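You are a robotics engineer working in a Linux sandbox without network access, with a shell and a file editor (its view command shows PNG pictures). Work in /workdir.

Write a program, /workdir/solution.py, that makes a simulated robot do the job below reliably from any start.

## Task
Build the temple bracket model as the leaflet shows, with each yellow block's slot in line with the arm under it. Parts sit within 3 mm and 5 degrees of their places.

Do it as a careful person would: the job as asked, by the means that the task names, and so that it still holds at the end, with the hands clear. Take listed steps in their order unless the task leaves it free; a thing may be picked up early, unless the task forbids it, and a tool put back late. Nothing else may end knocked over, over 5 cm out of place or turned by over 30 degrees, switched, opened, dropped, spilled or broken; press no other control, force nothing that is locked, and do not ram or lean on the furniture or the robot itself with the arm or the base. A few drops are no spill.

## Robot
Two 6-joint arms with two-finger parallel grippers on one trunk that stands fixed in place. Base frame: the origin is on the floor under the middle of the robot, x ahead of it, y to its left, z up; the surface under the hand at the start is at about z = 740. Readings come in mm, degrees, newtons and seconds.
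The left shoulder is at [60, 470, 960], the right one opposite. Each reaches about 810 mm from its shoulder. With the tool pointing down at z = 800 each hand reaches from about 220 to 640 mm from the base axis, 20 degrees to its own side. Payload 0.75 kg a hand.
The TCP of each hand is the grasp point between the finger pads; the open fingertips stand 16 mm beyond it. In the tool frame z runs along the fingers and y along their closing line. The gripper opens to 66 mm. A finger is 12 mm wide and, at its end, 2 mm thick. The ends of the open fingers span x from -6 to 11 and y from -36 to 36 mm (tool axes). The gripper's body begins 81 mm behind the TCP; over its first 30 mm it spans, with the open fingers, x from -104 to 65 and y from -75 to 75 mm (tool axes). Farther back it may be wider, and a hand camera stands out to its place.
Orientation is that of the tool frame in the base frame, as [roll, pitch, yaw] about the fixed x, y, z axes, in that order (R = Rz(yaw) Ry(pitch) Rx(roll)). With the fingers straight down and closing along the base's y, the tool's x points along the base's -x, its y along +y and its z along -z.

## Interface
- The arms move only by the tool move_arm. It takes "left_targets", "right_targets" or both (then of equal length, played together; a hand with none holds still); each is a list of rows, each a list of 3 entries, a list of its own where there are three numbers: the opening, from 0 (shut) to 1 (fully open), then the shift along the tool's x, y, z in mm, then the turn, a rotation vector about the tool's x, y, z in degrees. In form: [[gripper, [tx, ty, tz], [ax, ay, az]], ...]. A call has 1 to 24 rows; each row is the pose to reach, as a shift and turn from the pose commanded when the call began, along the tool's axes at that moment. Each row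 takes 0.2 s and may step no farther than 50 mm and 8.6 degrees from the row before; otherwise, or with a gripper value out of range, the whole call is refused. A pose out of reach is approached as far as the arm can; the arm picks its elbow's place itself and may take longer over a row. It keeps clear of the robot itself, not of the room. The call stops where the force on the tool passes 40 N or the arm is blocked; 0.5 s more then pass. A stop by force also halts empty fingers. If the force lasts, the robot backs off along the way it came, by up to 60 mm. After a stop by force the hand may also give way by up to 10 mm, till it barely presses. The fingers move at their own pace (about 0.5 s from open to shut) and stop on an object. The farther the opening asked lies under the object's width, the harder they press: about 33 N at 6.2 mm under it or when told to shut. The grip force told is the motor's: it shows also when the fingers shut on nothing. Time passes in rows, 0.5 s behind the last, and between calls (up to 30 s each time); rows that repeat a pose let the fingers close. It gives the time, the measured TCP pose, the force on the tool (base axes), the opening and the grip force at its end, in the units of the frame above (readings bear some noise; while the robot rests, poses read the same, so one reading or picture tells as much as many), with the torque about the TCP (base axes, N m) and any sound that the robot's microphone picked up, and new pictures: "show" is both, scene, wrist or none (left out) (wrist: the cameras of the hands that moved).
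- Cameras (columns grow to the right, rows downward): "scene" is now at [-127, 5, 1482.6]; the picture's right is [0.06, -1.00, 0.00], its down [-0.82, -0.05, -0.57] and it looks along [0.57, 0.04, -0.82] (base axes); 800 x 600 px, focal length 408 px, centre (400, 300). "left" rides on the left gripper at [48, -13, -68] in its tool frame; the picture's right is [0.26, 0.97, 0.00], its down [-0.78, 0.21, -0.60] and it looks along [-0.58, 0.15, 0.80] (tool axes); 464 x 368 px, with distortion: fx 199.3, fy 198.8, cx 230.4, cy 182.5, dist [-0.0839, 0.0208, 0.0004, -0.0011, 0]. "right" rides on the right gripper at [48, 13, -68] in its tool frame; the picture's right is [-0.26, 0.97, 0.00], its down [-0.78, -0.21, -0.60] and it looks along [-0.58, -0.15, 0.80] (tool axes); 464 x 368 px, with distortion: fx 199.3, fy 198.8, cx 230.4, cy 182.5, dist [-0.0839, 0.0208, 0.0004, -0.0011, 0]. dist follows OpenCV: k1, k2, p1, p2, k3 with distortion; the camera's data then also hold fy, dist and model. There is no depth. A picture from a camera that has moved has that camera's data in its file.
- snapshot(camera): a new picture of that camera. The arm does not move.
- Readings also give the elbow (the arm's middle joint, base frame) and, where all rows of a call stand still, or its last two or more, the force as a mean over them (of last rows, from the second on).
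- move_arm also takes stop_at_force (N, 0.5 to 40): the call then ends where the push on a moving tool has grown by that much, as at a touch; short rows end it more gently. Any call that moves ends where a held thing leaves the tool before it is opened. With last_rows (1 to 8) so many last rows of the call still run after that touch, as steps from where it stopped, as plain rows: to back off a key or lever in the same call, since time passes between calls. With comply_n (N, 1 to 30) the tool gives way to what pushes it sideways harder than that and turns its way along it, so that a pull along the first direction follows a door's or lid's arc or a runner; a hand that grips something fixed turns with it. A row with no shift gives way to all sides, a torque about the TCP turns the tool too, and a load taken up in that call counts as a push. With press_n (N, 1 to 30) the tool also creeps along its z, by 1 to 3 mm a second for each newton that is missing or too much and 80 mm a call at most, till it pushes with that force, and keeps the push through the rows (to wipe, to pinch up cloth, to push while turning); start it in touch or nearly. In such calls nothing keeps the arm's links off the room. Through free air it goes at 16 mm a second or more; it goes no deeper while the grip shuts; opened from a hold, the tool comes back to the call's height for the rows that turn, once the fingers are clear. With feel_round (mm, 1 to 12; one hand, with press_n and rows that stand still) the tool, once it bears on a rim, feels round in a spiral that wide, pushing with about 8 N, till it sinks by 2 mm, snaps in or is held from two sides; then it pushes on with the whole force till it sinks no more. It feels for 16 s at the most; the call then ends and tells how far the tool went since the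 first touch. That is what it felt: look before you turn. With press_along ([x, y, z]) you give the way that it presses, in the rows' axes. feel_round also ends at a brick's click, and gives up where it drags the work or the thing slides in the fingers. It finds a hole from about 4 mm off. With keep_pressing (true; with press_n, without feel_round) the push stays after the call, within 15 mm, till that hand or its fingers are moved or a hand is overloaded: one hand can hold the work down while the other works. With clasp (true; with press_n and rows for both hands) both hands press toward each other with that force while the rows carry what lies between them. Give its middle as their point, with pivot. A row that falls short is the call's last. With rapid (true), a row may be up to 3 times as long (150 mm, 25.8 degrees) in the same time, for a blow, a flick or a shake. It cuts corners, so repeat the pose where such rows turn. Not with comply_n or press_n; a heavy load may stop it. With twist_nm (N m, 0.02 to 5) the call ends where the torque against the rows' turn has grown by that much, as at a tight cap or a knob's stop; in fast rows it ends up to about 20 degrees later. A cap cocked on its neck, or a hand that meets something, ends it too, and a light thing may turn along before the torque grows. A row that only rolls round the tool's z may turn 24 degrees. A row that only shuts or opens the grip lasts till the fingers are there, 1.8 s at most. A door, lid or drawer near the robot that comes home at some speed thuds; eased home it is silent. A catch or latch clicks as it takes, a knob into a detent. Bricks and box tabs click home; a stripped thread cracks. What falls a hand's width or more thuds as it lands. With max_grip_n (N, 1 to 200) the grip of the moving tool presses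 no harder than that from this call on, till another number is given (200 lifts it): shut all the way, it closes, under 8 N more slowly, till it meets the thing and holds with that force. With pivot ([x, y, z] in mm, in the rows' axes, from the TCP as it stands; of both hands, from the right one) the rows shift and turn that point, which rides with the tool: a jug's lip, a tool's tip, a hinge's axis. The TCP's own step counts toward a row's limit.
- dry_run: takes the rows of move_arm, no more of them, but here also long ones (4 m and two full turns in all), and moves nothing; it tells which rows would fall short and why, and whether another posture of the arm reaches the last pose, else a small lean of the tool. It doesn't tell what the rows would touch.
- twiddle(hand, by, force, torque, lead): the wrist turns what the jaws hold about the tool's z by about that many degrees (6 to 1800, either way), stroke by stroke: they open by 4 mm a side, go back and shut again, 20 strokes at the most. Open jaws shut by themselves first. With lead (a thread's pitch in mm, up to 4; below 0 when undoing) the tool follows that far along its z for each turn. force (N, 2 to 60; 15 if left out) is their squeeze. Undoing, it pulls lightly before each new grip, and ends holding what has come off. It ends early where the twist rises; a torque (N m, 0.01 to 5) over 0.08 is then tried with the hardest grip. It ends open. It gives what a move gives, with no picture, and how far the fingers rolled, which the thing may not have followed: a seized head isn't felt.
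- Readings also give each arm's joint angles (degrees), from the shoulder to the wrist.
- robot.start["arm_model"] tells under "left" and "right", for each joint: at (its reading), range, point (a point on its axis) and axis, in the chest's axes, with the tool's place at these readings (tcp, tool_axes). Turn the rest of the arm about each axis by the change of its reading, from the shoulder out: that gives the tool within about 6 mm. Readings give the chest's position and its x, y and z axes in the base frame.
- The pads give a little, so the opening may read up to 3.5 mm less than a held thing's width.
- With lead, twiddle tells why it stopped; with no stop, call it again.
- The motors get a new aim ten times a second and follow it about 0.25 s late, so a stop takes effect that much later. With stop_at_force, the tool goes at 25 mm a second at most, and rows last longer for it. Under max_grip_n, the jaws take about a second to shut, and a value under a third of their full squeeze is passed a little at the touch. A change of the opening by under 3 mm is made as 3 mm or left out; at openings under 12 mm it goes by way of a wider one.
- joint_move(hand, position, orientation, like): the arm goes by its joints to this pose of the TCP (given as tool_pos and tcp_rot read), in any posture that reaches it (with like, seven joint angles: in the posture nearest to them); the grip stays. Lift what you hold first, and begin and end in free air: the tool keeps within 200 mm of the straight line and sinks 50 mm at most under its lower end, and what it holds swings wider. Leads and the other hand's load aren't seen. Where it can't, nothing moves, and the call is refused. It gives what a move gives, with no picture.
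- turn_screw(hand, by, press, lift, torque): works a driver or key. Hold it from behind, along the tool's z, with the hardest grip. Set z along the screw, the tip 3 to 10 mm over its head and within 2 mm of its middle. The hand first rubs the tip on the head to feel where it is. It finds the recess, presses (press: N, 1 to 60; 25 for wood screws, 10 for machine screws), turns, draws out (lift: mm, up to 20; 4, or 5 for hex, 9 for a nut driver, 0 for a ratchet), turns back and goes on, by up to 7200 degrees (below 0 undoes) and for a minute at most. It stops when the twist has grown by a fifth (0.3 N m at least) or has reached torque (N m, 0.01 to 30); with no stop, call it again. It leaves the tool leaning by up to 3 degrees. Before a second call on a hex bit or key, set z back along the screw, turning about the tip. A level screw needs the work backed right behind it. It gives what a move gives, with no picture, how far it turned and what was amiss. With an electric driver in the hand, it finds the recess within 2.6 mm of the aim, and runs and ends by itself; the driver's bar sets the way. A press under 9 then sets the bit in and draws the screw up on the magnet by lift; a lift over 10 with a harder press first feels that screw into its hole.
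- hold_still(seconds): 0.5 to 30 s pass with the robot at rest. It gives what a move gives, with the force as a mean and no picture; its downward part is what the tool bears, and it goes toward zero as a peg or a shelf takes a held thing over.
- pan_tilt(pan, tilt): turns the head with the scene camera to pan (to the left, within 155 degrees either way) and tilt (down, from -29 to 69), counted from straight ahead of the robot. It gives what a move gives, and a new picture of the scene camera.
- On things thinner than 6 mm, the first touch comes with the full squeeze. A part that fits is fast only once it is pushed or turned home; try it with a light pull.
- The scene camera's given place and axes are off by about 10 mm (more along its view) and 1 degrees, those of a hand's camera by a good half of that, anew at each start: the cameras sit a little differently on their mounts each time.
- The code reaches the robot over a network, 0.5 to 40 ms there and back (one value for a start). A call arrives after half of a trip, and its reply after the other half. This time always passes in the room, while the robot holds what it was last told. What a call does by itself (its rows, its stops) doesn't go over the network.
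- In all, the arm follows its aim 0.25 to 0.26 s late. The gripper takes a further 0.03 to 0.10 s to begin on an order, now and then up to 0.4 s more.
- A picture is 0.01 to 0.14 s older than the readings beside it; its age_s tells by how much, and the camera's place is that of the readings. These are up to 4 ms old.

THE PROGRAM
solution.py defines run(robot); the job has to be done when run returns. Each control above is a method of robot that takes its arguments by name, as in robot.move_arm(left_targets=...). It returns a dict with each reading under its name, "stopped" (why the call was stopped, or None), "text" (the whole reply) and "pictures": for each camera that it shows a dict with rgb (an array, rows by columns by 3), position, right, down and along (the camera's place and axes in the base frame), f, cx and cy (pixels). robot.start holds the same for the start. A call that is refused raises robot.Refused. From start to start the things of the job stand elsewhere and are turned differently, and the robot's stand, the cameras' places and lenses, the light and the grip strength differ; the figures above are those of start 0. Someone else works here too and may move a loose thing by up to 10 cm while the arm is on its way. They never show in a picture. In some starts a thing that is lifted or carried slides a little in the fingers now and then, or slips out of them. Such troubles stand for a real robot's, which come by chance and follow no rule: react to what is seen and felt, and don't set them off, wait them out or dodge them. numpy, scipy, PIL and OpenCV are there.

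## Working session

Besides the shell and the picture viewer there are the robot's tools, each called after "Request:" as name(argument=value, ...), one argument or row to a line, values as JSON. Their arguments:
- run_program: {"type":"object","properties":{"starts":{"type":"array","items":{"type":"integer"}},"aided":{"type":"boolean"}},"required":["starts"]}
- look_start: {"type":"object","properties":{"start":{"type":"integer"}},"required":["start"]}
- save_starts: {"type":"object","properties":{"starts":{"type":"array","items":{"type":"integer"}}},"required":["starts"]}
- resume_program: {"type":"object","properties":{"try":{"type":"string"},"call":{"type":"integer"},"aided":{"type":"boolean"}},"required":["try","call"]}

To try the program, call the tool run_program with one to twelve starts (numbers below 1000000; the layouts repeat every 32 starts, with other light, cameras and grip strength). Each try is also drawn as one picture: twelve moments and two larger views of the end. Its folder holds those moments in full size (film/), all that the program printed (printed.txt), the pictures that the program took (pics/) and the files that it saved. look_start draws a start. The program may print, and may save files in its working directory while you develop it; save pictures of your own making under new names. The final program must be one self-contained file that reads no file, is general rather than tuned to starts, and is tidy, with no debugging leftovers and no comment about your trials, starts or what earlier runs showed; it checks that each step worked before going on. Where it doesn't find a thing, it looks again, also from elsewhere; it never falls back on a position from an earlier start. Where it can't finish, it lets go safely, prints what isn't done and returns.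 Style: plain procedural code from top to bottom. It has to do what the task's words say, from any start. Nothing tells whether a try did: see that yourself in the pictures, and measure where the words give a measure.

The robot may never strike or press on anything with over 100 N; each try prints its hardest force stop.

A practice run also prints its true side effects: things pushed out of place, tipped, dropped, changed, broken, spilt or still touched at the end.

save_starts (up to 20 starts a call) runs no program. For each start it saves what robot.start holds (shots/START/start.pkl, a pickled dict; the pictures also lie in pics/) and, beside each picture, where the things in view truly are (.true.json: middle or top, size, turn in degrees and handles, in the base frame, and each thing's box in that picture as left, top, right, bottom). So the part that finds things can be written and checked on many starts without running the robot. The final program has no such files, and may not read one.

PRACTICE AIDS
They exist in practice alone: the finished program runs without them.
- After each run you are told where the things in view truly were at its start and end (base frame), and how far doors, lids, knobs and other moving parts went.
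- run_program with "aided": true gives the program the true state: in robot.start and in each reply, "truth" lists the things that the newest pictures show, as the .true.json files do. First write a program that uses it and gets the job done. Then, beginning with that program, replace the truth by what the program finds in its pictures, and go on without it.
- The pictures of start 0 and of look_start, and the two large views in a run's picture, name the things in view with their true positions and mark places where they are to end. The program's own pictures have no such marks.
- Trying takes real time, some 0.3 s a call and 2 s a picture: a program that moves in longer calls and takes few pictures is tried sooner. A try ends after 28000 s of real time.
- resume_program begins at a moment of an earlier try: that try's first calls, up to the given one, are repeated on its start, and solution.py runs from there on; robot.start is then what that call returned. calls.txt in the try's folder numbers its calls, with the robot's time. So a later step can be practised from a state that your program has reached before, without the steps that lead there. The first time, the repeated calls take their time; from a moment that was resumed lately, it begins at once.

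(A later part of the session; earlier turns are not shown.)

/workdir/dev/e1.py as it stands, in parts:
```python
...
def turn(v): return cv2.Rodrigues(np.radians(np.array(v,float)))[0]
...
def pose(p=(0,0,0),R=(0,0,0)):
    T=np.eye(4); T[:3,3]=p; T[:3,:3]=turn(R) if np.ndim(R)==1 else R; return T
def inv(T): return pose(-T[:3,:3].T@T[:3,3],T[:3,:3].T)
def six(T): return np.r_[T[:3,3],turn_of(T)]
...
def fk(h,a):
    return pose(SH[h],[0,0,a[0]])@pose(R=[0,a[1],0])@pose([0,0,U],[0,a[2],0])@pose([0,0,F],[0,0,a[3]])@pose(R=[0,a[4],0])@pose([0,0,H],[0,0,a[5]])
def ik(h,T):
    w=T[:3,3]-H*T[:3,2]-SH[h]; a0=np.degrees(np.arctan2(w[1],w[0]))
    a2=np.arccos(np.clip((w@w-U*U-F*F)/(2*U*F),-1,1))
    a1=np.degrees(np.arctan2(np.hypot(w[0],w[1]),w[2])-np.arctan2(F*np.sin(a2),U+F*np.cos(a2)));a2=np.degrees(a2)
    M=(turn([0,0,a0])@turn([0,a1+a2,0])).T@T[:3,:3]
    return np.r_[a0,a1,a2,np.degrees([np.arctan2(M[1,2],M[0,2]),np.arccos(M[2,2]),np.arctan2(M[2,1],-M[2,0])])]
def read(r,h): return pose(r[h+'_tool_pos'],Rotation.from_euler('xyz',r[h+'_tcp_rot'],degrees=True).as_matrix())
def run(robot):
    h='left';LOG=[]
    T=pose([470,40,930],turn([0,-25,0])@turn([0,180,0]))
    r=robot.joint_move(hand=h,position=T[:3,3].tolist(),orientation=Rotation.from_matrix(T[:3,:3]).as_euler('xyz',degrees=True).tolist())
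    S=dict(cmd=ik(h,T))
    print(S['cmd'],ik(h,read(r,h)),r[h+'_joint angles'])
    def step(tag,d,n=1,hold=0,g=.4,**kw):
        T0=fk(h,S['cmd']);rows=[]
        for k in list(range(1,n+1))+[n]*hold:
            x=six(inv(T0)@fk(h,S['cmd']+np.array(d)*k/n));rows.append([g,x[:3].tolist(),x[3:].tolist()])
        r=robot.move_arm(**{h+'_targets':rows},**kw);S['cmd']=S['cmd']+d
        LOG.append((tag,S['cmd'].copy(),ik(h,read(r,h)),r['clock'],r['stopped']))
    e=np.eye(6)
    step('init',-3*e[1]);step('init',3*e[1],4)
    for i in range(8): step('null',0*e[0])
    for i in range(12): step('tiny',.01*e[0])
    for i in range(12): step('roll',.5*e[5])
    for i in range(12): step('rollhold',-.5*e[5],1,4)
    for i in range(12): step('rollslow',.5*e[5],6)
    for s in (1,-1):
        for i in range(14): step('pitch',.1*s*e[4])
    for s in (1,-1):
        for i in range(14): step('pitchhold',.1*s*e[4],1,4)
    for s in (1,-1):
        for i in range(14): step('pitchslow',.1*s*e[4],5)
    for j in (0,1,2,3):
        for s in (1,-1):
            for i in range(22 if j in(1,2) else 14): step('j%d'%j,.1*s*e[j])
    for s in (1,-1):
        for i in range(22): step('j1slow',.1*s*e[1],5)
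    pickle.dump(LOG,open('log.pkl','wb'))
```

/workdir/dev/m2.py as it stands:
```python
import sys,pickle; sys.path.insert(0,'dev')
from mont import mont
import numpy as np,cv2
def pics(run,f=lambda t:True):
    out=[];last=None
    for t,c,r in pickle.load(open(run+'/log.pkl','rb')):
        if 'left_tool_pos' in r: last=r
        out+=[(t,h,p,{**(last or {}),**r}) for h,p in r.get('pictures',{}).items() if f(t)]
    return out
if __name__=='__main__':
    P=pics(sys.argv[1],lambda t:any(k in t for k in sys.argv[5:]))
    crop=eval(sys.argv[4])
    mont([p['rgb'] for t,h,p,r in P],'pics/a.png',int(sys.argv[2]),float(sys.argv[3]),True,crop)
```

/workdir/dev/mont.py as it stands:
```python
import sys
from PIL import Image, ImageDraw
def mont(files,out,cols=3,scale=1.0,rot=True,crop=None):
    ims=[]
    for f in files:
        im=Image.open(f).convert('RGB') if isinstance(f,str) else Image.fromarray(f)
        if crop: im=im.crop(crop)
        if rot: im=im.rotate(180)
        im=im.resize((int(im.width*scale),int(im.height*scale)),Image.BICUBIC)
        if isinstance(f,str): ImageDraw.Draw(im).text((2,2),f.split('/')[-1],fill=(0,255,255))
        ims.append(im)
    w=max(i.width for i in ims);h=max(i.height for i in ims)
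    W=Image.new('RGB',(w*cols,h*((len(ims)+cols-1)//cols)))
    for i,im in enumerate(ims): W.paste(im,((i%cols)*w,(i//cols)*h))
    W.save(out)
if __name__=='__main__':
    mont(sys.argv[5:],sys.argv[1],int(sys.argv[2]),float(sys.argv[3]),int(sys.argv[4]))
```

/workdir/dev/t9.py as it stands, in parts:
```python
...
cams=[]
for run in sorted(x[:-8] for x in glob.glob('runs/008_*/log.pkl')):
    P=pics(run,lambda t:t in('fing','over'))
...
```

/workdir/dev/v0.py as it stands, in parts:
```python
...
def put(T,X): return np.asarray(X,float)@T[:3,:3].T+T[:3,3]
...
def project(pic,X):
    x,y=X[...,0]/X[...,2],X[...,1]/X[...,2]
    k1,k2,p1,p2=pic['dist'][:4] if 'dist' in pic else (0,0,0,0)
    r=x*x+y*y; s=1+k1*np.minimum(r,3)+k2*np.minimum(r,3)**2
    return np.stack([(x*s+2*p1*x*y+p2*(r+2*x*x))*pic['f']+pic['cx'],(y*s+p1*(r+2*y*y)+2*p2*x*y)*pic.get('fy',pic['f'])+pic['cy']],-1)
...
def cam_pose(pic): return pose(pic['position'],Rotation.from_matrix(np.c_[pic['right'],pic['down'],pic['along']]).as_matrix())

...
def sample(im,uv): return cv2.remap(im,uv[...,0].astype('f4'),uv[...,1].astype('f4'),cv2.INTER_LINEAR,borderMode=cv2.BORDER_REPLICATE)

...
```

Request:
run_program(
  starts=[0],
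  aided=true,
)

```text
start 0: the program ran to its end; ended at 344 s after 331 calls; force stops 0; side effects: none; picture: runs/009_start0/film.png
truly, at the start (base frame, mm): red column middle [370.0, -95.0, 789.0], turned -90.0 degrees; capital block middle [401.0, -238.0, 754.0], turned -98.0 degrees; short blue arm middle [310.0, 70.0, 753.0], turned -85.0 degrees; short green arm middle [320.0, 279.0, 753.0], turned -75.0 degrees; bearing block middle [418.0, -5.0, 749.0], turned -80.0 degrees; bearing block middle [411.0, -175.0, 749.0], turned -65.0 degrees; bearing block middle [465.0, -191.0, 749.0], turned -95.0 degrees; bearing block middle [462.0, -236.0, 749.0], turned -92.0 degrees; middle blue arm middle [387.0, 232.0, 753.0], turned -91.0 degrees; middle green arm middle [437.0, 305.0, 753.0], turned -93.0 degrees; bearing block middle [500.0, -102.0, 749.0], turned -91.0 degrees; bearing block middle [520.0, -152.0, 749.0], turned -84.0 degrees; bearing block middle [437.0, -107.0, 749.0], turned -66.0 degrees; bearing block middle [437.0, -321.0, 749.0], turned -68.0 degrees; long blue arm middle [506.0, 393.0, 753.0], turned -85.0 degrees; long green arm middle [637.0, 323.0, 753.0], turned -55.0 degrees
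truly, at the end (base frame, mm): red column middle [370.0, -95.0, 789.0], turned -90.0 degrees; capital block middle [401.0, -238.0, 754.0], turned -98.0 degrees; short blue arm middle [310.0, 70.0, 753.0], turned -85.0 degrees; short green arm middle [320.0, 279.0, 753.0], turned -75.0 degrees; bearing block middle [418.0, -5.0, 749.0], turned -80.0 degrees; bearing block middle [411.0, -175.0, 749.0], turned -65.0 degrees; bearing block middle [465.0, -191.0, 749.0], turned -95.0 degrees; bearing block middle [462.0, -236.0, 749.0], turned -92.0 degrees; middle blue arm middle [387.0, 232.0, 753.0], turned -91.0 degrees; middle green arm middle [437.0, 305.0, 753.0], turned -93.0 degrees; bearing block middle [500.0, -102.0, 749.0], turned -91.0 degrees; bearing block middle [520.0, -152.0, 749.0], turned -84.0 degrees; bearing block middle [437.0, -107.0, 749.0], turned -66.0 degrees; bearing block middle [437.0, -321.0, 749.0], turned -68.0 degrees; long blue arm middle [506.0, 393.0, 753.0], turned -85.0 degrees; long green arm middle [637.0, 323.0, 753.0], turned -55.0 degrees
[-52.8699697   52.16071626  44.84175585  21.20523851  68.67298705
 -58.15670237] [-52.76359556  52.57678638  46.25061817  20.78414283  68.7643514
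 -57.67462438] [52.7, 41.4, 0.0, 57.3, -20.7, 68.9, 57.5]
```

```bash
cd /workdir; python3 - <<'E'
import pickle,numpy as np,itertools
np.set_printoptions(precision=2,suppress=True,linewidth=250)
L=pickle.load(open('runs/009_start0/log.pkl','rb'))
for tag,g in itertools.groupby(L,lambda x:x[0]):
    g=list(g);E=np.array([x[2]-x[1] for x in g])
    print(tag,'dt',round(g[-1][3]-g[-2][3],2))
    j={'j0':0,'j1':1,'j2':2,'j3':3,'j1slow':1,'roll':5}.get(tag)
    if j is not None: print('  own',' '.join('%.2f'%v for v in E[:,j]))
    print('  pitch',' '.join('%.2f'%v for v in E[:,4]))
    print('  sd',E.std(0))
E
```

```text
init dt 1.4
  pitch 0.47 0.23
  sd [0.   0.66 0.03 0.16 0.12 0.  ]
null dt 0.7
  pitch 0.21 0.21 0.21 0.21 0.21 0.21 0.21 0.21
  sd [0. 0. 0. 0. 0. 0.]
tiny dt 0.8
  pitch 0.21 0.21 0.16 0.16 0.16 -0.02 0.02 0.02 0.11 0.10 0.10 0.10
  sd [0.05 0.01 0.03 0.04 0.07 0.04]
roll dt 0.7
  own -0.36 -0.62 -0.49 -0.43 -0.62 -0.27 -0.70 -0.44 -0.10 -0.34 -0.12 -0.23
  pitch 0.18 0.24 -0.02 -0.46 0.19 0.18 0.23 0.22 0.33 0.28 0.05 0.09
  sd [0.02 0.03 0.11 0.11 0.2  0.19]
rollhold dt 1.5
  pitch -0.24 -0.33 -0.04 -0.10 -0.21 -0.06 -0.03 -0.18 -0.01 0.16 0.02 0.02
  sd [0.01 0.04 0.08 0.04 0.13 0.16]
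rollslow dt 1.8
  pitch -0.05 0.29 0.00 0.07 0.35 0.28 0.25 -0.17 -0.65 -0.13 0.05 0.06
  sd [0.02 0.02 0.19 0.14 0.26 0.25]
pitch dt 0.7
  pitch -0.04 -0.14 -0.24 -0.34 0.03 -0.00 -0.22 -0.32 -0.06 -0.16 -0.07 -0.17 -0.29 0.13 0.30 0.57 -0.22 -0.11 -0.01 0.09 0.35 0.46 0.58 0.64 0.59 0.46 0.51 0.34
  sd [0.01 0.04 0.16 0.11 0.31 0.15]
pitchhold dt 1.5
  pitch 0.01 -0.09 -0.36 -0.46 -0.56 -0.28 -0.38 -0.18 -0.28 -0.26 -0.36 -0.46 -0.56 -0.66 -0.56 -0.46 0.25 0.35 0.45 0.68 0.78 0.02 0.12 0.09 0.18 -0.26 -0.16 -0.06
  sd [0.01 0.04 0.22 0.06 0.37 0.05]
pitchslow dt 1.6
  pitch 0.05 -0.41 -0.41 -0.49 0.03 -0.17 -0.29 -0.24 -0.62 -0.53 0.17 0.05 -0.16 -0.47 -0.19 -0.09 0.11 0.08 0.25 0.59 -0.06 -0.02 -0.23 -0.05 0.24 0.34 0.62 0.55
  sd [0.01 0.05 0.2  0.05 0.33 0.07]
j0 dt 0.8
  own -0.09 -0.21 -0.16 -0.15 -0.24 -0.30 -0.25 -0.27 -0.22 -0.26 -0.25 -0.29 -0.26 -0.30 -0.20 -0.12 -0.03 0.07 0.15 0.28 0.32 0.34 0.29 0.35 0.37 0.47 0.26 0.28
  pitch 0.29 0.08 0.22 0.23 0.39 0.42 0.42 0.25 0.21 0.25 0.27 0.16 0.26 0.30 0.41 0.50 0.15 0.15 0.20 0.30 0.15 0.06 0.29 0.46 0.26 0.09 0.22 0.36
  sd [0.26 0.04 0.07 0.04 0.11 0.09]
j1 dt 0.7
  own 0.89 0.71 0.63 0.78 0.60 0.55 0.56 0.44 0.34 0.39 0.27 0.22 0.43 0.32 0.23 0.38 0.53 0.38 0.28 0.65 0.78 0.63 0.73 0.76 0.89 1.03 1.15 1.22 1.32 1.40 1.47 1.61 1.71 1.83 1.91 1.73 1.84 1.88 1.82 1.80 2.00 2.04 2.16 2.28
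  pitch 0.28 -0.03 0.01 0.50 0.32 0.28 -0.01 -0.15 0.07 0.15 0.03 -0.03 0.12 0.03 -0.20 0.06 0.18 -0.06 -0.23 0.38 0.46 0.11 0.11 0.43 0.60 0.77 -0.27 -0.30 -0.04 0.08 0.22 0.56 0.33 0.38 0.43 0.01 0.35 0.30 -0.23 -0.23 0.12 0.35 0.11 0.13
  sd [0.02 0.64 0.19 0.08 0.25 0.08]
j2 dt 0.7
  own 0.41 0.29 0.57 0.59 0.51 0.79 0.88 1.14 0.82 0.77 0.67 0.47 0.42 0.57 0.45 0.52 0.42 0.47 0.61 0.39 0.33 0.63 0.73 0.77 0.92 0.61 0.67 0.21 0.30 0.40 0.49 0.55 0.26 0.47 0.51 0.64 0.71 0.83 0.97 1.07 0.97 0.49 0.56 0.73
  pitch 0.13 0.03 -0.31 0.22 0.03 -0.42 -0.45 -0.71 0.28 0.12 0.12 0.16 -0.05 -0.25 -0.04 -0.28 -0.28 -0.13 -0.17 -0.02 -0.04 -0.19 -0.19 0.06 0.22 0.39 0.44 0.25 0.26 0.36 0.40 0.42 0.66 0.56 0.11 0.10 0.11 0.13 -0.11 -0.11 0.14 0.51 0.07 -0.04
  sd [0.01 0.1  0.22 0.11 0.28 0.1 ]
j3 dt 0.7
  own -0.46 -0.45 -0.22 -0.32 -0.42 -0.63 -0.22 -0.35 -0.45 -0.55 -0.39 -0.48 -0.58 -0.53 -0.40 -0.29 -0.12 -0.09 0.01 -0.30 -0.19 -0.09 0.01 0.11 0.22 -0.32 -0.20 -0.10
  pitch -0.04 0.13 -0.02 -0.02 -0.02 0.15 0.06 0.26 0.26 0.26 -0.15 0.39 0.39 0.19 0.00 -0.14 -0.04 -0.16 -0.16 0.46 0.36 0.36 0.36 0.36 0.37 0.52 0.36 0.36
  sd [0.01 0.03 0.11 0.21 0.21 0.04]
j1slow dt 1.6
  own 1.61 1.49 1.45 1.32 1.22 1.15 1.05 1.01 0.93 0.83 0.68 0.59 0.59 0.43 0.34 0.24 0.52 0.48 0.38 0.31 0.31 0.60 0.69 0.81 0.91 1.01 1.13 1.23 1.31 1.44 1.54 1.62 1.74 1.81 1.93 2.05 2.12 1.87 1.96 2.10 2.18 2.32 2.25 2.33
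  pitch -0.02 -0.03 0.02 -0.09 -0.05 -0.19 -0.39 -0.04 -0.25 -0.25 -0.11 -0.24 0.17 -0.28 -0.27 -0.27 0.44 0.25 0.16 -0.09 -0.16 0.29 0.37 0.59 0.59 0.25 0.65 0.65 -0.14 0.01 0.14 0.05 0.07 0.26 0.32 0.80 0.02 0.04 0.01 0.43 0.58 0.55 0.27 0.25
  sd [0.02 0.63 0.22 0.07 0.3  0.04]
```

```bash
cd /workdir; python3 - <<'E'
import pickle,numpy as np,itertools,sys
sys.path.insert(0,'dev')
from e1 import fk
np.set_printoptions(precision=2,suppress=True,linewidth=250)
L=pickle.load(open('runs/009_start0/log.pkl','rb'))
Q=np.array([x[2] for x in L]);C=np.array([x[1] for x in L]);P=np.array([fk('left',q)[:3,3] for q in Q]);tags=np.array([x[0] for x in L])
dQ=np.diff(Q,axis=0);dP=np.diff(P,axis=0);tags=tags[1:]
for t in dict.fromkeys(tags):
    m=tags==t;print('%10s'%t,'rms dq',np.sqrt((dQ[m]**2).mean(0)),'rms dp',np.sqrt((dP[m]**2).mean(0)))
for t in ('pitch','j1'):
  i=np.nonzero(tags==t)[0][:24]
  for j in (1,2,4): print(t,j,' '.join('%5.2f'%v for v in dQ[i,j]))
  for j in range(3): print(t,'xyz'[j],' '.join('%5.1f'%v for v in dP[i,j]))
print('elbow',' '.join('%.2f'%v for v in (Q-C)[:140,2]))
E
```

```text
      init rms dq [0.01 1.67 0.07 0.32 0.24 0.01] rms dp [ 0.7  0.4 16.2]
      null rms dq [0.   0.01 0.01 0.   0.01 0.  ] rms dp [0.   0.04 0.  ]
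      tiny rms dq [0.01 0.02 0.04 0.03 0.06 0.02] rms dp [0.08 0.15 0.05]
      roll rms dq [0.02 0.03 0.11 0.09 0.26 0.55] rms dp [0.34 0.56 0.28]
  rollhold rms dq [0.02 0.05 0.1  0.11 0.17 0.5 ] rms dp [0.39 0.54 0.29]
  rollslow rms dq [0.03 0.04 0.2  0.12 0.29 0.49] rms dp [0.46 0.87 0.89]
     pitch rms dq [0.01 0.04 0.1  0.09 0.25 0.05] rms dp [0.47 0.85 0.42]
 pitchhold rms dq [0.01 0.05 0.16 0.05 0.25 0.03] rms dp [0.53 0.71 0.84]
 pitchslow rms dq [0.01 0.04 0.14 0.05 0.29 0.07] rms dp [0.51 0.79 0.6 ]
        j0 rms dq [0.1  0.06 0.1  0.06 0.14 0.08] rms dp [0.75 0.75 0.14]
        j1 rms dq [0.02 0.13 0.14 0.06 0.29 0.07] rms dp [0.51 0.84 1.36]
        j2 rms dq [0.02 0.06 0.21 0.08 0.26 0.06] rms dp [0.53 0.77 0.97]
        j3 rms dq [0.01 0.03 0.08 0.2  0.2  0.05] rms dp [0.58 0.44 0.24]
    j1slow rms dq [0.02 0.11 0.12 0.06 0.29 0.05] rms dp [0.49 0.75 1.14]
pitch 1  0.00  0.00  0.00  0.00 -0.00 -0.01 -0.05  0.00  0.03  0.00  0.05  0.00 -0.02 -0.04 -0.01  0.05 -0.04  0.02  0.00  0.00  0.03 -0.06 -0.00  0.11
pitch 2  0.00  0.00  0.00  0.00  0.11  0.02  0.08  0.00 -0.08  0.00 -0.10  0.00  0.04  0.25  0.02 -0.09  0.07 -0.03  0.00  0.00 -0.06 -0.10 -0.01 -0.18
pitch 4  0.00  0.00  0.00  0.00  0.47  0.07 -0.12  0.00  0.36  0.00  0.18  0.00 -0.02  0.52  0.07  0.17 -0.89  0.01  0.00  0.00  0.16  0.01  0.02 -0.04
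pitch x   0.0   0.0   0.0   0.0  -0.6  -0.1   0.0   0.0  -1.0   0.0  -0.2   0.0  -0.0  -1.1  -0.1  -0.1   1.4   0.1   0.0   0.0  -0.2   0.3   0.0   0.1
pitch y   0.0   0.0   0.0   0.0   2.0   0.3  -0.1   0.0   0.5   0.0   0.2   0.0   0.1   2.5   0.3   0.3  -2.4   0.0   0.0   0.0   0.3  -0.3  -0.0  -0.9
pitch z   0.0   0.0   0.0   0.0  -0.7   0.0  -0.0   0.0  -0.4   0.0  -0.1   0.0  -0.0  -1.1   0.0  -0.1   0.5   0.0   0.0   0.0  -0.1   1.2   0.1  -0.1
j1 1 -0.05 -0.08  0.02  0.25 -0.08  0.05  0.11 -0.01 -0.00  0.15 -0.03  0.05  0.31 -0.01  0.02  0.25  0.25 -0.06  0.00  0.47  0.22 -0.05  0.00 -0.07
j1 2  0.09  0.12 -0.04  0.06  0.18 -0.09 -0.20  0.26  0.17 -0.08  0.10 -0.08  0.03  0.01  0.09  0.12 -0.07  0.12 -0.07 -0.09 -0.16  0.13  0.00 -0.09
j1 4 -0.08 -0.31  0.04  0.49 -0.18 -0.04 -0.28 -0.14  0.22  0.08 -0.11 -0.06  0.15 -0.09 -0.24  0.26  0.12 -0.24 -0.16  0.61  0.08 -0.35  0.00  0.32
j1 x  -0.0   0.3  -0.5  -1.2   0.0   0.2   1.0  -0.3  -0.7  -0.1   0.0   0.2  -0.4   0.1   0.2  -0.8  -0.3   0.2   0.4  -1.1   0.1   0.3   0.0  -0.3
j1 y   0.1  -0.6  -0.5   1.7  -0.0  -0.4  -1.3   0.4   1.3  -0.0  -0.1  -0.4   0.8  -0.2  -0.4   1.4   0.2  -0.3  -0.7   1.9  -0.1  -0.7   0.0   0.6
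j1 z   0.0   0.4   0.0  -3.3  -0.0   0.0   0.2  -1.2  -1.2  -1.1  -0.1  -0.1  -3.4  -0.0  -0.5  -3.4  -2.2   0.0   0.4  -4.6  -1.4   0.0   0.0   1.0
elbow 0.65 0.58 0.62 0.62 0.62 0.62 0.62 0.62 0.62 0.62 0.62 0.62 0.57 0.57 0.57 0.66 0.58 0.58 0.57 0.59 0.59 0.59 0.52 0.53 0.62 0.90 0.76 0.75 0.77 0.81 0.75 0.67 0.74 0.82 0.71 0.78 0.62 0.70 0.79 0.65 0.62 0.77 0.83 0.74 0.59 0.59 0.76 0.69 0.72 0.73 0.52 0.44 0.49 0.60 0.98 0.99 0.91 0.45 0.45 0.45 0.45 0.45 0.55 0.58 0.66 0.66 0.58 0.58 0.48 0.48 0.52 0.77 0.79 0.71 0.78 0.75 0.75 0.75 0.69 0.59 0.58 0.39 0.54 0.50 0.28 0.11 0.31 0.31 0.78 0.78 0.78 0.80 0.80 0.60 0.60 0.81 0.81 0.81 0.81 0.98 0.98 0.98 0.81 0.81 0.81 0.42 0.42 0.26 0.26 0.37 0.38 0.70 0.70 0.70 0.63 0.81 0.76 0.81 0.84 0.89 0.67 0.86 1.14 1.04 0.97 0.88 0.81 0.86 0.79 0.79 0.85 0.84 0.82 0.47 0.50 0.59 0.74 0.64 0.65 0.65
```

```bash
cd /workdir; python3 - <<'E'
s=open('dev/e1.py').read()
s=s[:s.index('def run(robot)')]+'''
def run(robot):
    rng=np.random.default_rng(0);LOG=[]
    FR=np.array([.27,.8,.15,.15,.15,.3])
    for h,p,R in (('left',[470,40,930],turn([0,-25,0])),('right',[400,-200,850],turn([0,0,90])@turn([0,-10,0]))):
        T=pose(p,R@turn([0,180,0]))
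        r=robot.joint_move(hand=h,position=T[:3,3].tolist(),orientation=Rotation.from_matrix(T[:3,:3]).as_euler('xyz',degrees=True).tolist())
        S=dict(cmd=ik(h,T),q=ik(h,read(r,h)),mid=np.array([0,1.2,.6,0,0,0]),way=np.zeros(6))
        def send(tag,cmd,n=1,hold=0,g=.4,**kw):
            T0=fk(h,S['cmd']);rows=[]
            for k in list(range(1,n+1))+[n]*hold:
                x=six(inv(T0)@fk(h,S['cmd']+(cmd-S['cmd'])*k/n));rows.append([g,x[:3].tolist(),x[3:].tolist()])
            r=robot.move_arm(**{h+'_targets':rows},**kw);S['cmd']=cmd;S['q']=ik(h,read(r,h))
            LOG.append((h,tag,cmd.copy(),S['q'].copy(),S.get('goal'),S['way'].copy()))
        def step(tag,goal,n=1,rate=.5,hold=0):
            S['goal']=goal;a=ik(h,goal);e=a-S['q']
            S['way']=np.where(abs(e)>[.06,.15,.15,.15,.15,.3],np.sign(e),S['way'])
            send(tag,a-S['mid']+FR*S['way'],n,hold)
            S['mid']=S['mid']+rate*(S['q']-S['cmd']+FR*S['way']-S['mid'])
            return fk(h,S['q'])[:3,3]-goal[:3,3]
        for i in range(15):
            G=pose(rng.uniform(-3,3,3))@T
            step('up',pose([0,0,15])@G,2,.5)
            for k in range(8):
                e=step('settle%d'%k,G,2 if k==0 else 1,.5)
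                if np.hypot(*e[:2])<.7 and abs(e[2])<1.5: break
            step('down%d'%(i%3),pose([0,0,-6])@G,(1,4,1)[i%3],.5,(0,0,3)[i%3])
            if i<4:
                send('grip',S['cmd'],g=.6);send('grip',S['cmd'],g=.4)
        o='right' if h=='left' else 'left'
        for k in range(4):
            r=robot.move_arm(**{o+'_targets':[[.4,[0,0,10*(-1)**k],[0,0,0]]]});LOG.append((h,'other',S['cmd'],ik(h,read(r,h)),S['goal'],S['way']))
        step('away',pose([-100,250 if h=='left' else 0,60])@T,12)
    pickle.dump(LOG,open('log.pkl','wb'))
'''
open('dev/e2.py','w').write(s)
E
cp dev/e2.py solution.py
```

```text
(no output)
```

Request:
run_program(
  starts=[1,2],
  aided=true,
)

```text
start 1: the program ran to its end; ended at 229 s after 263 calls; force stops 0; side effects: none; picture: runs/010_start1/film.png
truly, at the start (base frame, mm): red column middle [320.0, -145.0, 789.0], turned -90.0 degrees; capital block middle [324.0, -268.0, 754.0], turned -88.0 degrees; short blue arm middle [370.0, 28.0, 753.0], turned -104.0 degrees; short green arm middle [350.0, 160.0, 753.0], turned -104.0 degrees; bearing block middle [496.0, -96.0, 749.0], turned -87.0 degrees; bearing block middle [428.0, -94.0, 749.0], turned -58.0 degrees; bearing block middle [401.0, -202.0, 749.0], turned -68.0 degrees; bearing block middle [381.0, -361.0, 749.0], turned -93.0 degrees; middle blue arm middle [341.0, 315.0, 753.0], turned -97.0 degrees; middle green arm middle [401.0, 292.0, 753.0], turned -90.0 degrees; bearing block middle [603.0, -118.0, 749.0], turned -94.0 degrees; bearing block middle [478.0, -188.0, 749.0], turned -115.0 degrees; bearing block middle [417.0, -300.0, 749.0], turned -67.0 degrees; bearing block middle [467.0, -315.0, 749.0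], turned -89.0 degrees; long blue arm middle [450.0, 260.0, 753.0], turned -91.0 degrees; long green arm middle [530.0, 238.0, 753.0], turned -75.0 degrees
truly, at the end (base frame, mm): red column middle [320.0, -145.0, 789.0], turned -90.0 degrees; capital block middle [324.0, -268.0, 754.0], turned -88.0 degrees; short blue arm middle [370.0, 28.0, 753.0], turned -104.0 degrees; short green arm middle [350.0, 160.0, 753.0], turned -104.0 degrees; bearing block middle [496.0, -96.0, 749.0], turned -87.0 degrees; bearing block middle [428.0, -94.0, 749.0], turned -58.0 degrees; bearing block middle [401.0, -202.0, 749.0], turned -68.0 degrees; bearing block middle [381.0, -361.0, 749.0], turned -93.0 degrees; middle blue arm middle [341.0, 315.0, 753.0], turned -97.0 degrees; middle green arm middle [401.0, 292.0, 753.0], turned -90.0 degrees; bearing block middle [603.0, -118.0, 749.0], turned -94.0 degrees; bearing block middle [478.0, -188.0, 749.0], turned -115.0 degrees; long blue arm middle [450.0, 260.0, 753.0], turned -91.0 degrees; long green arm middle [530.0, 238.0, 753.0], turned -75.0 degrees; bearing block middle [621.0, -66.0, 749.0], turned -65.0 degrees; bearing block middle [597.0, -174.0, 749.0], turned -106.0 degrees

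start 2: the program ran to its end; ended at 213 s after 252 calls; force stops 0; side effects: none; picture: runs/010_start2/film.png
truly, at the start (base frame, mm): red column middle [320.0, -245.0, 789.0], turned -90.0 degrees; capital block middle [293.0, -370.0, 754.0], turned -98.0 degrees; short blue arm middle [284.0, 18.0, 753.0], turned -85.0 degrees; short green arm middle [260.0, 144.0, 753.0], turned -89.0 degrees; bearing block middle [426.0, -222.0, 749.0], turned -82.0 degrees; bearing block middle [381.0, -320.0, 749.0], turned -109.0 degrees; bearing block middle [410.0, -376.0, 749.0], turned -103.0 degrees; bearing block middle [324.0, -445.0, 749.0], turned -65.0 degrees; middle blue arm middle [345.0, 161.0, 753.0], turned -90.0 degrees; middle green arm middle [399.0, 135.0, 753.0], turned -102.0 degrees; bearing block middle [590.0, -242.0, 749.0], turned -105.0 degrees; bearing block middle [596.0, -324.0, 749.0], turned -81.0 degrees; bearing block middle [442.0, -326.0, 749.0], turned -97.0 degrees; bearing block middle [387.0, -456.0, 749.0], turned -92.0 degrees; long blue arm middle [466.0, 187.0, 753.0], turned -96.0 degrees; long green arm middle [537.0, 232.0, 753.0], turned -84.0 degrees
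truly, at the end (base frame, mm): red column middle [320.0, -245.0, 789.0], turned -90.0 degrees; capital block middle [293.0, -370.0, 754.0], turned -98.0 degrees; short blue arm middle [284.0, 18.0, 753.0], turned -85.0 degrees; short green arm middle [260.0, 144.0, 753.0], turned -89.0 degrees; bearing block middle [426.0, -222.0, 749.0], turned -82.0 degrees; bearing block middle [381.0, -320.0, 749.0], turned -109.0 degrees; bearing block middle [410.0, -376.0, 749.0], turned -103.0 degrees; bearing block middle [324.0, -445.0, 749.0], turned -65.0 degrees; middle blue arm middle [345.0, 161.0, 753.0], turned -90.0 degrees; middle green arm middle [399.0, 135.0, 753.0], turned -102.0 degrees; bearing block middle [590.0, -242.0, 749.0], turned -105.0 degrees; bearing block middle [596.0, -324.0, 749.0], turned -81.0 degrees; bearing block middle [387.0, -456.0, 749.0], turned -92.0 degrees; long blue arm middle [466.0, 187.0, 753.0], turned -96.0 degrees; long green arm middle [537.0, 232.0, 753.0], turned -84.0 degrees; bearing block middle [654.0, -129.0, 749.0], turned -93.0 degrees
```

```bash
cd /workdir; python3 - <<'E'
import pickle,numpy as np,itertools,sys
sys.path.insert(0,'dev')
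from e1 import fk,ik
np.set_printoptions(precision=2,suppress=True,linewidth=250)
for s in (1,2):
  L=pickle.load(open(f'runs/010_start{s}/log.pkl','rb'))
  for h in ('left','right'):
    M=[x for x in L if x[0]==h]
    E=np.array([fk(h,x[3])[:3,3]-x[4][:3,3] for x in M]);tags=np.array([x[1] for x in M])
    Eq=np.array([x[3]-ik(h,x[4]) for x in M]);lag=np.array([x[3]-x[2] for x in M]);way=np.array([x[5] for x in M])
    print(s,h,{t:int((tags==t).sum()) for t in dict.fromkeys(tags) if 'settle' in t})
    for t in ('up','settle0','settle1','settle2','down0','down1','down2'):
        m=tags==t;m[:3]=0;print('   %8s mean'%t,E[m].mean(0),'sd',E[m].std(0),'  q mean',Eq[m].mean(0),'sd',Eq[m].std(0))
    print('   lag+',np.array([lag[way[:,j]>0,j].mean() for j in range(6)]),'lag-',np.array([lag[way[:,j]<0,j].mean() for j in range(6)]))
    i=np.nonzero((tags=='grip')|(tags=='other'))[0];print('   grip/other',np.linalg.norm(E[i]-E[i-1],axis=1))
E
```

```text
1 left {np.str_('settle0'): 15, np.str_('settle1'): 15, np.str_('settle2'): 13, np.str_('settle3'): 13, np.str_('settle4'): 12, np.str_('settle5'): 10, np.str_('settle6'): 6, np.str_('settle7'): 5}
         up mean [-1.08  1.17 -2.38] sd [0.73 1.04 1.96]   q mean [-0.01  0.05  0.27 -0.03  0.18  0.02] sd [0.1  0.23 0.42 0.16 0.27 0.25]
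    settle0 mean [ 0.59 -1.31  2.69] sd [0.53 0.7  1.37]   q mean [-0.01 -0.11 -0.24 -0.04 -0.13  0.  ] sd [0.06 0.17 0.39 0.16 0.3  0.31]
    settle1 mean [ 0.04  0.01 -0.51] sd [0.78 0.89 1.29]   q mean [ 0.    0.    0.1   0.02 -0.12 -0.01] sd [0.06 0.13 0.2  0.19 0.27 0.24]
    settle2 mean [-0.21  0.31 -1.25] sd [0.44 1.28 1.  ]   q mean [-0.02  0.11  0.02  0.07  0.08 -0.08] sd [0.06 0.21 0.37 0.14 0.28 0.22]
      down0 mean [ 0.61 -0.24  1.99] sd [1.1  0.67 0.63]   q mean [ 0.06 -0.15 -0.09 -0.07 -0.07  0.14] sd [0.06 0.15 0.24 0.15 0.15 0.15]
      down1 mean [ 0.87 -0.23 -0.46] sd [0.79 0.66 1.37]   q mean [ 0.01  0.17 -0.18  0.15 -0.03 -0.26] sd [0.06 0.15 0.19 0.11 0.15 0.1 ]
      down2 mean [ 1.02 -0.67  2.88] sd [0.77 0.55 1.08]   q mean [ 0.   -0.11 -0.26  0.14 -0.01  0.05] sd [0.08 0.16 0.15 0.19 0.19 0.18]
   lag+ [-0.24  0.68  0.26 -0.29  0.04 -0.15] lag- [ 0.27  2.18  0.83 -0.08  0.15  0.24]
   grip/other [1.41 4.36 0.95 0.71 2.8  1.75 2.66 1.1  0.   0.   0.   0.  ]
1 right {np.str_('settle0'): 15, np.str_('settle1'): 15, np.str_('settle2'): 12, np.str_('settle3'): 11, np.str_('settle4'): 9, np.str_('settle5'): 8, np.str_('settle6'): 8, np.str_('settle7'): 8}
         up mean [-2.08 -1.99 -0.97] sd [0.67 0.9  0.83]   q mean [-0.05 -0.12  0.37 -0.07  0.21  0.04] sd [0.12 0.12 0.19 0.18 0.16 0.31]
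    settle0 mean [1.53 1.68 0.84] sd [0.7  0.72 0.96]   q mean [ 0.05  0.08 -0.29  0.07 -0.15  0.07] sd [0.08 0.15 0.18 0.22 0.24 0.31]
    settle1 mean [0.7  0.76 0.44] sd [0.51 0.78 1.06]   q mean [ 0.03  0.04 -0.16  0.01 -0.03 -0.05] sd [0.07 0.12 0.11 0.19 0.21 0.24]
    settle2 mean [ 0.11 -0.16  0.42] sd [0.84 0.68 1.3 ]   q mean [-0.   -0.03 -0.05 -0.08  0.11  0.01] sd [0.07 0.16 0.14 0.12 0.25 0.24]
      down0 mean [ 0.59 -0.03  0.24] sd [0.67 0.6  0.71]   q mean [-0.03  0.03 -0.11 -0.06  0.06  0.14] sd [0.07 0.09 0.15 0.12 0.28 0.17]
      down1 mean [ 0.84  0.09 -0.19] sd [1.2  0.74 1.1 ]   q mean [-0.04  0.07 -0.06 -0.03 -0.14  0.07] sd [0.04 0.22 0.3  0.16 0.27 0.25]
      down2 mean [ 1.18  0.27 -0.22] sd [0.8  0.8  0.53]   q mean [-0.04  0.07 -0.06 -0.02 -0.26 -0.11] sd [0.1  0.09 0.12 0.18 0.21 0.15]
   lag+ [-0.26  0.27  0.18 -0.15  0.03 -0.17] lag- [ 0.29  1.66  0.88 -0.    0.07  0.2 ]
   grip/other [2.52 0.   0.49 0.   0.33 0.22 0.51 1.59 0.   0.   0.   0.1 ]
2 left {np.str_('settle0'): 15, np.str_('settle1'): 15, np.str_('settle2'): 12, np.str_('settle3'): 11, np.str_('settle4'): 10, np.str_('settle5'): 8, np.str_('settle6'): 7, np.str_('settle7'): 6}
         up mean [-1.36  1.72 -3.22] sd [0.81 0.96 2.01]   q mean [-0.01 -0.07  0.65  0.01 -0.04 -0.04] sd [0.1  0.25 0.49 0.18 0.37 0.22]
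    settle0 mean [ 0.87 -1.08  2.21] sd [0.63 0.81 2.3 ]   q mean [ 0.04 -0.06 -0.26 -0.1  -0.14  0.12] sd [0.06 0.2  0.53 0.1  0.38 0.17]
    settle1 mean [-0.01  0.29 -0.88] sd [0.84 1.15 1.58]   q mean [ 0.01  0.06  0.05  0.03 -0.   -0.03] sd [0.07 0.18 0.37 0.09 0.41 0.11]
    settle2 mean [-0.71  0.02 -0.9 ] sd [0.75 0.9  1.6 ]   q mean [-0.07  0.07  0.02  0.04  0.12 -0.05] sd [0.06 0.2  0.26 0.14 0.29 0.09]
      down0 mean [ 0.67 -1.4   2.51] sd [0.37 0.86 2.14]   q mean [-0.03 -0.04 -0.35  0.01 -0.04  0.13] sd [0.03 0.12 0.36 0.08 0.26 0.22]
      down1 mean [ 0.57 -1.17  2.1 ] sd [0.87 0.5  1.53]   q mean [-0.   -0.16 -0.03 -0.03 -0.32 -0.03] sd [0.07 0.11 0.44 0.11 0.31 0.37]
      down2 mean [ 0.56 -0.83  1.98] sd [0.6  0.64 2.05]   q mean [-0.01  0.09 -0.52 -0.04  0.28  0.23] sd [0.06 0.15 0.41 0.13 0.33 0.09]
   lag+ [-0.22  0.53  0.39 -0.26 -0.11 -0.3 ] lag- [ 0.26  2.16  1.15 -0.01  0.1   0.17]
   grip/other [0.82 0.37 0.99 0.99 2.29 0.67 4.32 0.24 0.1  0.   0.   0.  ]
2 right {np.str_('settle0'): 15, np.str_('settle1'): 15, np.str_('settle2'): 12, np.str_('settle3'): 10, np.str_('settle4'): 9, np.str_('settle5'): 7, np.str_('settle6'): 6, np.str_('settle7'): 6}
         up mean [-2.19 -1.88 -0.84] sd [0.66 1.3  0.87]   q mean [-0.02 -0.15  0.4  -0.08  0.18  0.04] sd [0.11 0.16 0.26 0.12 0.25 0.29]
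    settle0 mean [1.53 1.38 0.54] sd [0.7  0.72 1.02]   q mean [ 0.02  0.1  -0.27  0.07 -0.15  0.09] sd [0.1  0.13 0.18 0.18 0.2  0.32]
    settle1 mean [0.49 0.43 0.04] sd [1.16 0.89 1.33]   q mean [ 0.02  0.1  -0.17 -0.04  0.07  0.03] sd [0.08 0.15 0.12 0.17 0.22 0.17]
    settle2 mean [0.38 0.25 0.83] sd [0.67 0.48 1.38]   q mean [ 0.   -0.09 -0.03 -0.01 -0.02 -0.01] sd [0.1  0.17 0.12 0.24 0.22 0.2 ]
      down0 mean [0.71 0.33 0.22] sd [1.02 0.5  0.6 ]   q mean [-0.05  0.05 -0.13  0.08 -0.    0.13] sd [0.04 0.1  0.08 0.12 0.21 0.07]
      down1 mean [1.04 0.49 0.19] sd [0.59 0.47 0.88]   q mean [-0.02  0.08 -0.16  0.   -0.06  0.03] sd [0.03 0.1  0.08 0.12 0.22 0.08]
      down2 mean [ 0.1   0.51 -0.44] sd [1.11 0.81 1.09]   q mean [ 0.02  0.07 -0.01  0.11 -0.13 -0.07] sd [0.03 0.08 0.24 0.19 0.14 0.12]
   lag+ [-0.35  0.26  0.2  -0.19 -0.   -0.12] lag- [0.32 1.65 0.83 0.   0.06 0.18]
   grip/other [1.54 1.22 2.02 0.14 0.86 0.   1.33 0.22 0.   0.   0.   0.  ]
```

```bash
cd /workdir; cat > dev/t11.py <<'E'
import sys,glob; sys.path.insert(0,'dev')
from m2 import *
from v0 import *
ims=[]
for run in sorted(x[:-8] for x in glob.glob('runs/008_*/log.pkl')):
    t,h,p,r=[x for x in pics(run) if x[1]=='scene'][-1]
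    X,Y=np.mgrid[1000:150:-2.5,700:-700:-2.5]
    uv=project(p,put(inv(cam_pose(p)),np.stack([X,Y,0*X+745],-1)))
    im=sample(p['rgb'],uv).copy()
    for x in (200,400,600,800): cv2.line(im,(0,int((1000-x)/2.5)),(12,int((1000-x)/2.5)),(255,0,255),2)
    cv2.putText(im,run[9:],(20,20),0,.6,(255,0,255),2);ims.append(im)
mont(ims[:9],'pics/a.png',3,1,False)
E
python3 dev/t11.py; ls runs/007_start0/pics | head -6; head -5 runs/007_start0/calls.txt
```

```text
000_left.json
000_left.png
000_right.json
000_right.png
000_scene.json
000_scene.png
1 1.3 s move_arm
2 4.7 s move_arm
3 6.0 s move_arm
4 6.8 s move_arm
5 7.5 s move_arm
```

View /workdir/pics/a.png

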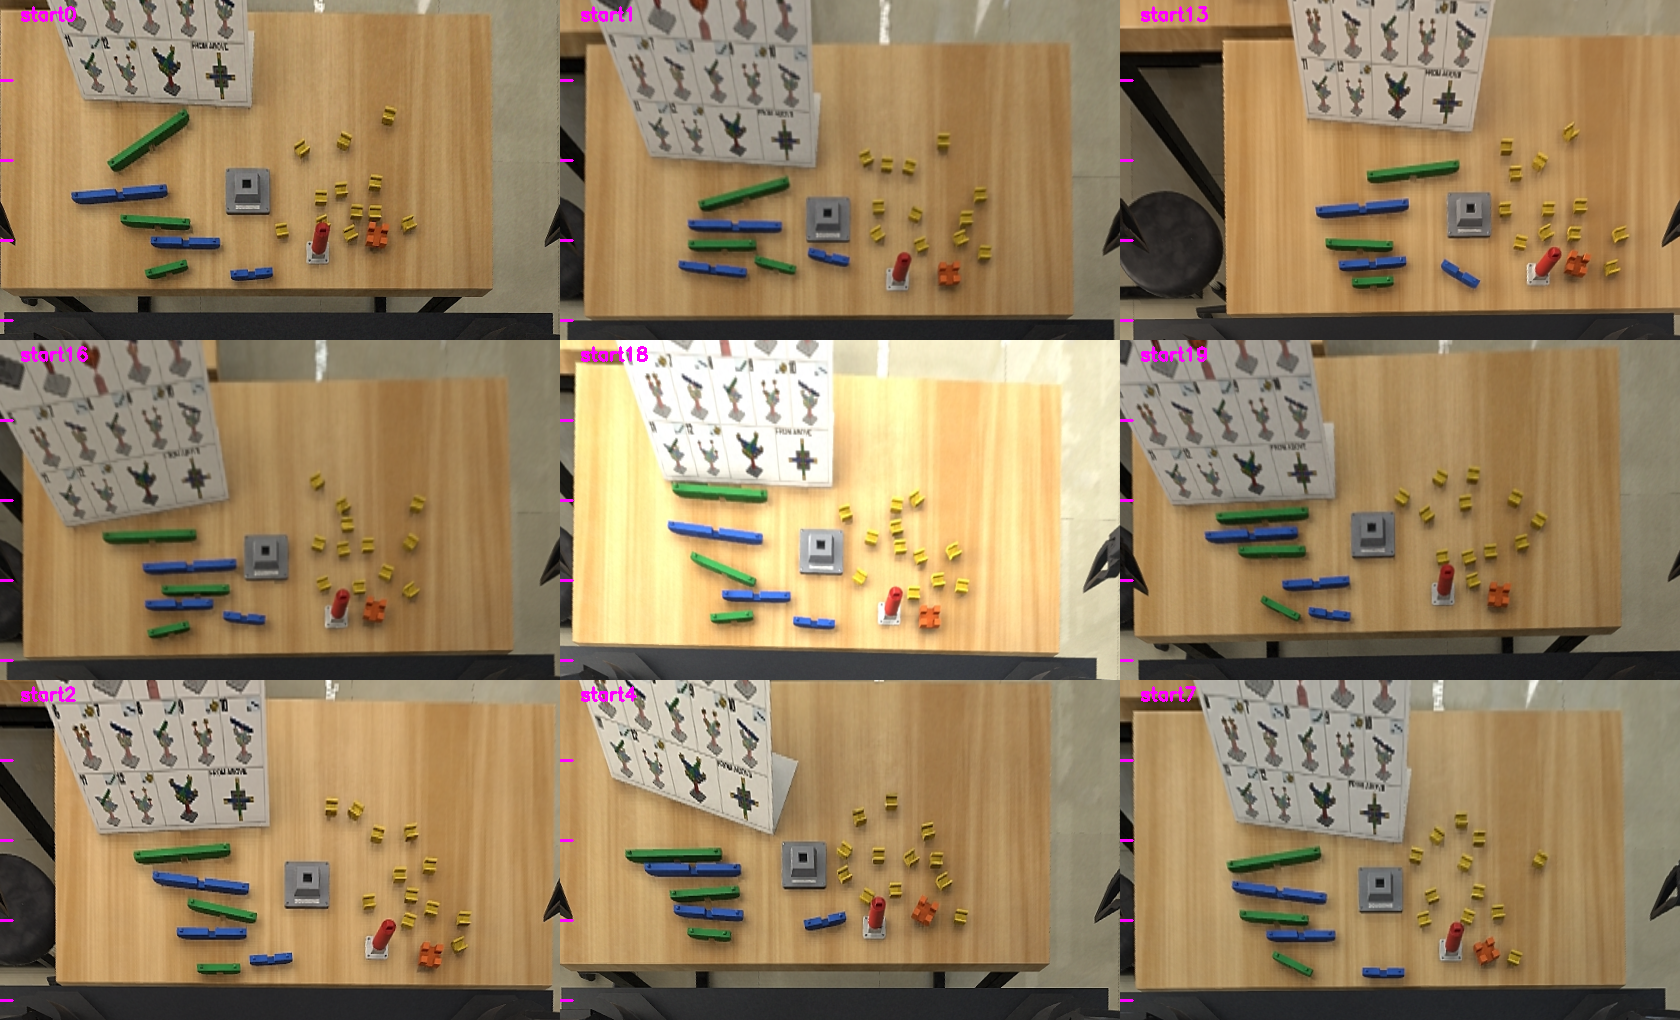

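```bash
cd /workdir; cat > dev/t12.py <<'E'
import sys,glob; sys.path.insert(0,'dev')
from m2 import *
from v0 import *
ims=[]
for s in (0,4,19,18):
    t,h,p,r=[x for x in pics(f'runs/008_start{s}') if x[1]=='scene'][-1]
    im=cv2.resize(p['rgb'][60:300,170:490],None,fx=2.5,fy=2.5,interpolation=cv2.INTER_CUBIC);ims.append(im)
mont(ims,'pics/a.png',2,1,False)
E
python3 dev/t12.py
```

```text
(no output)
```

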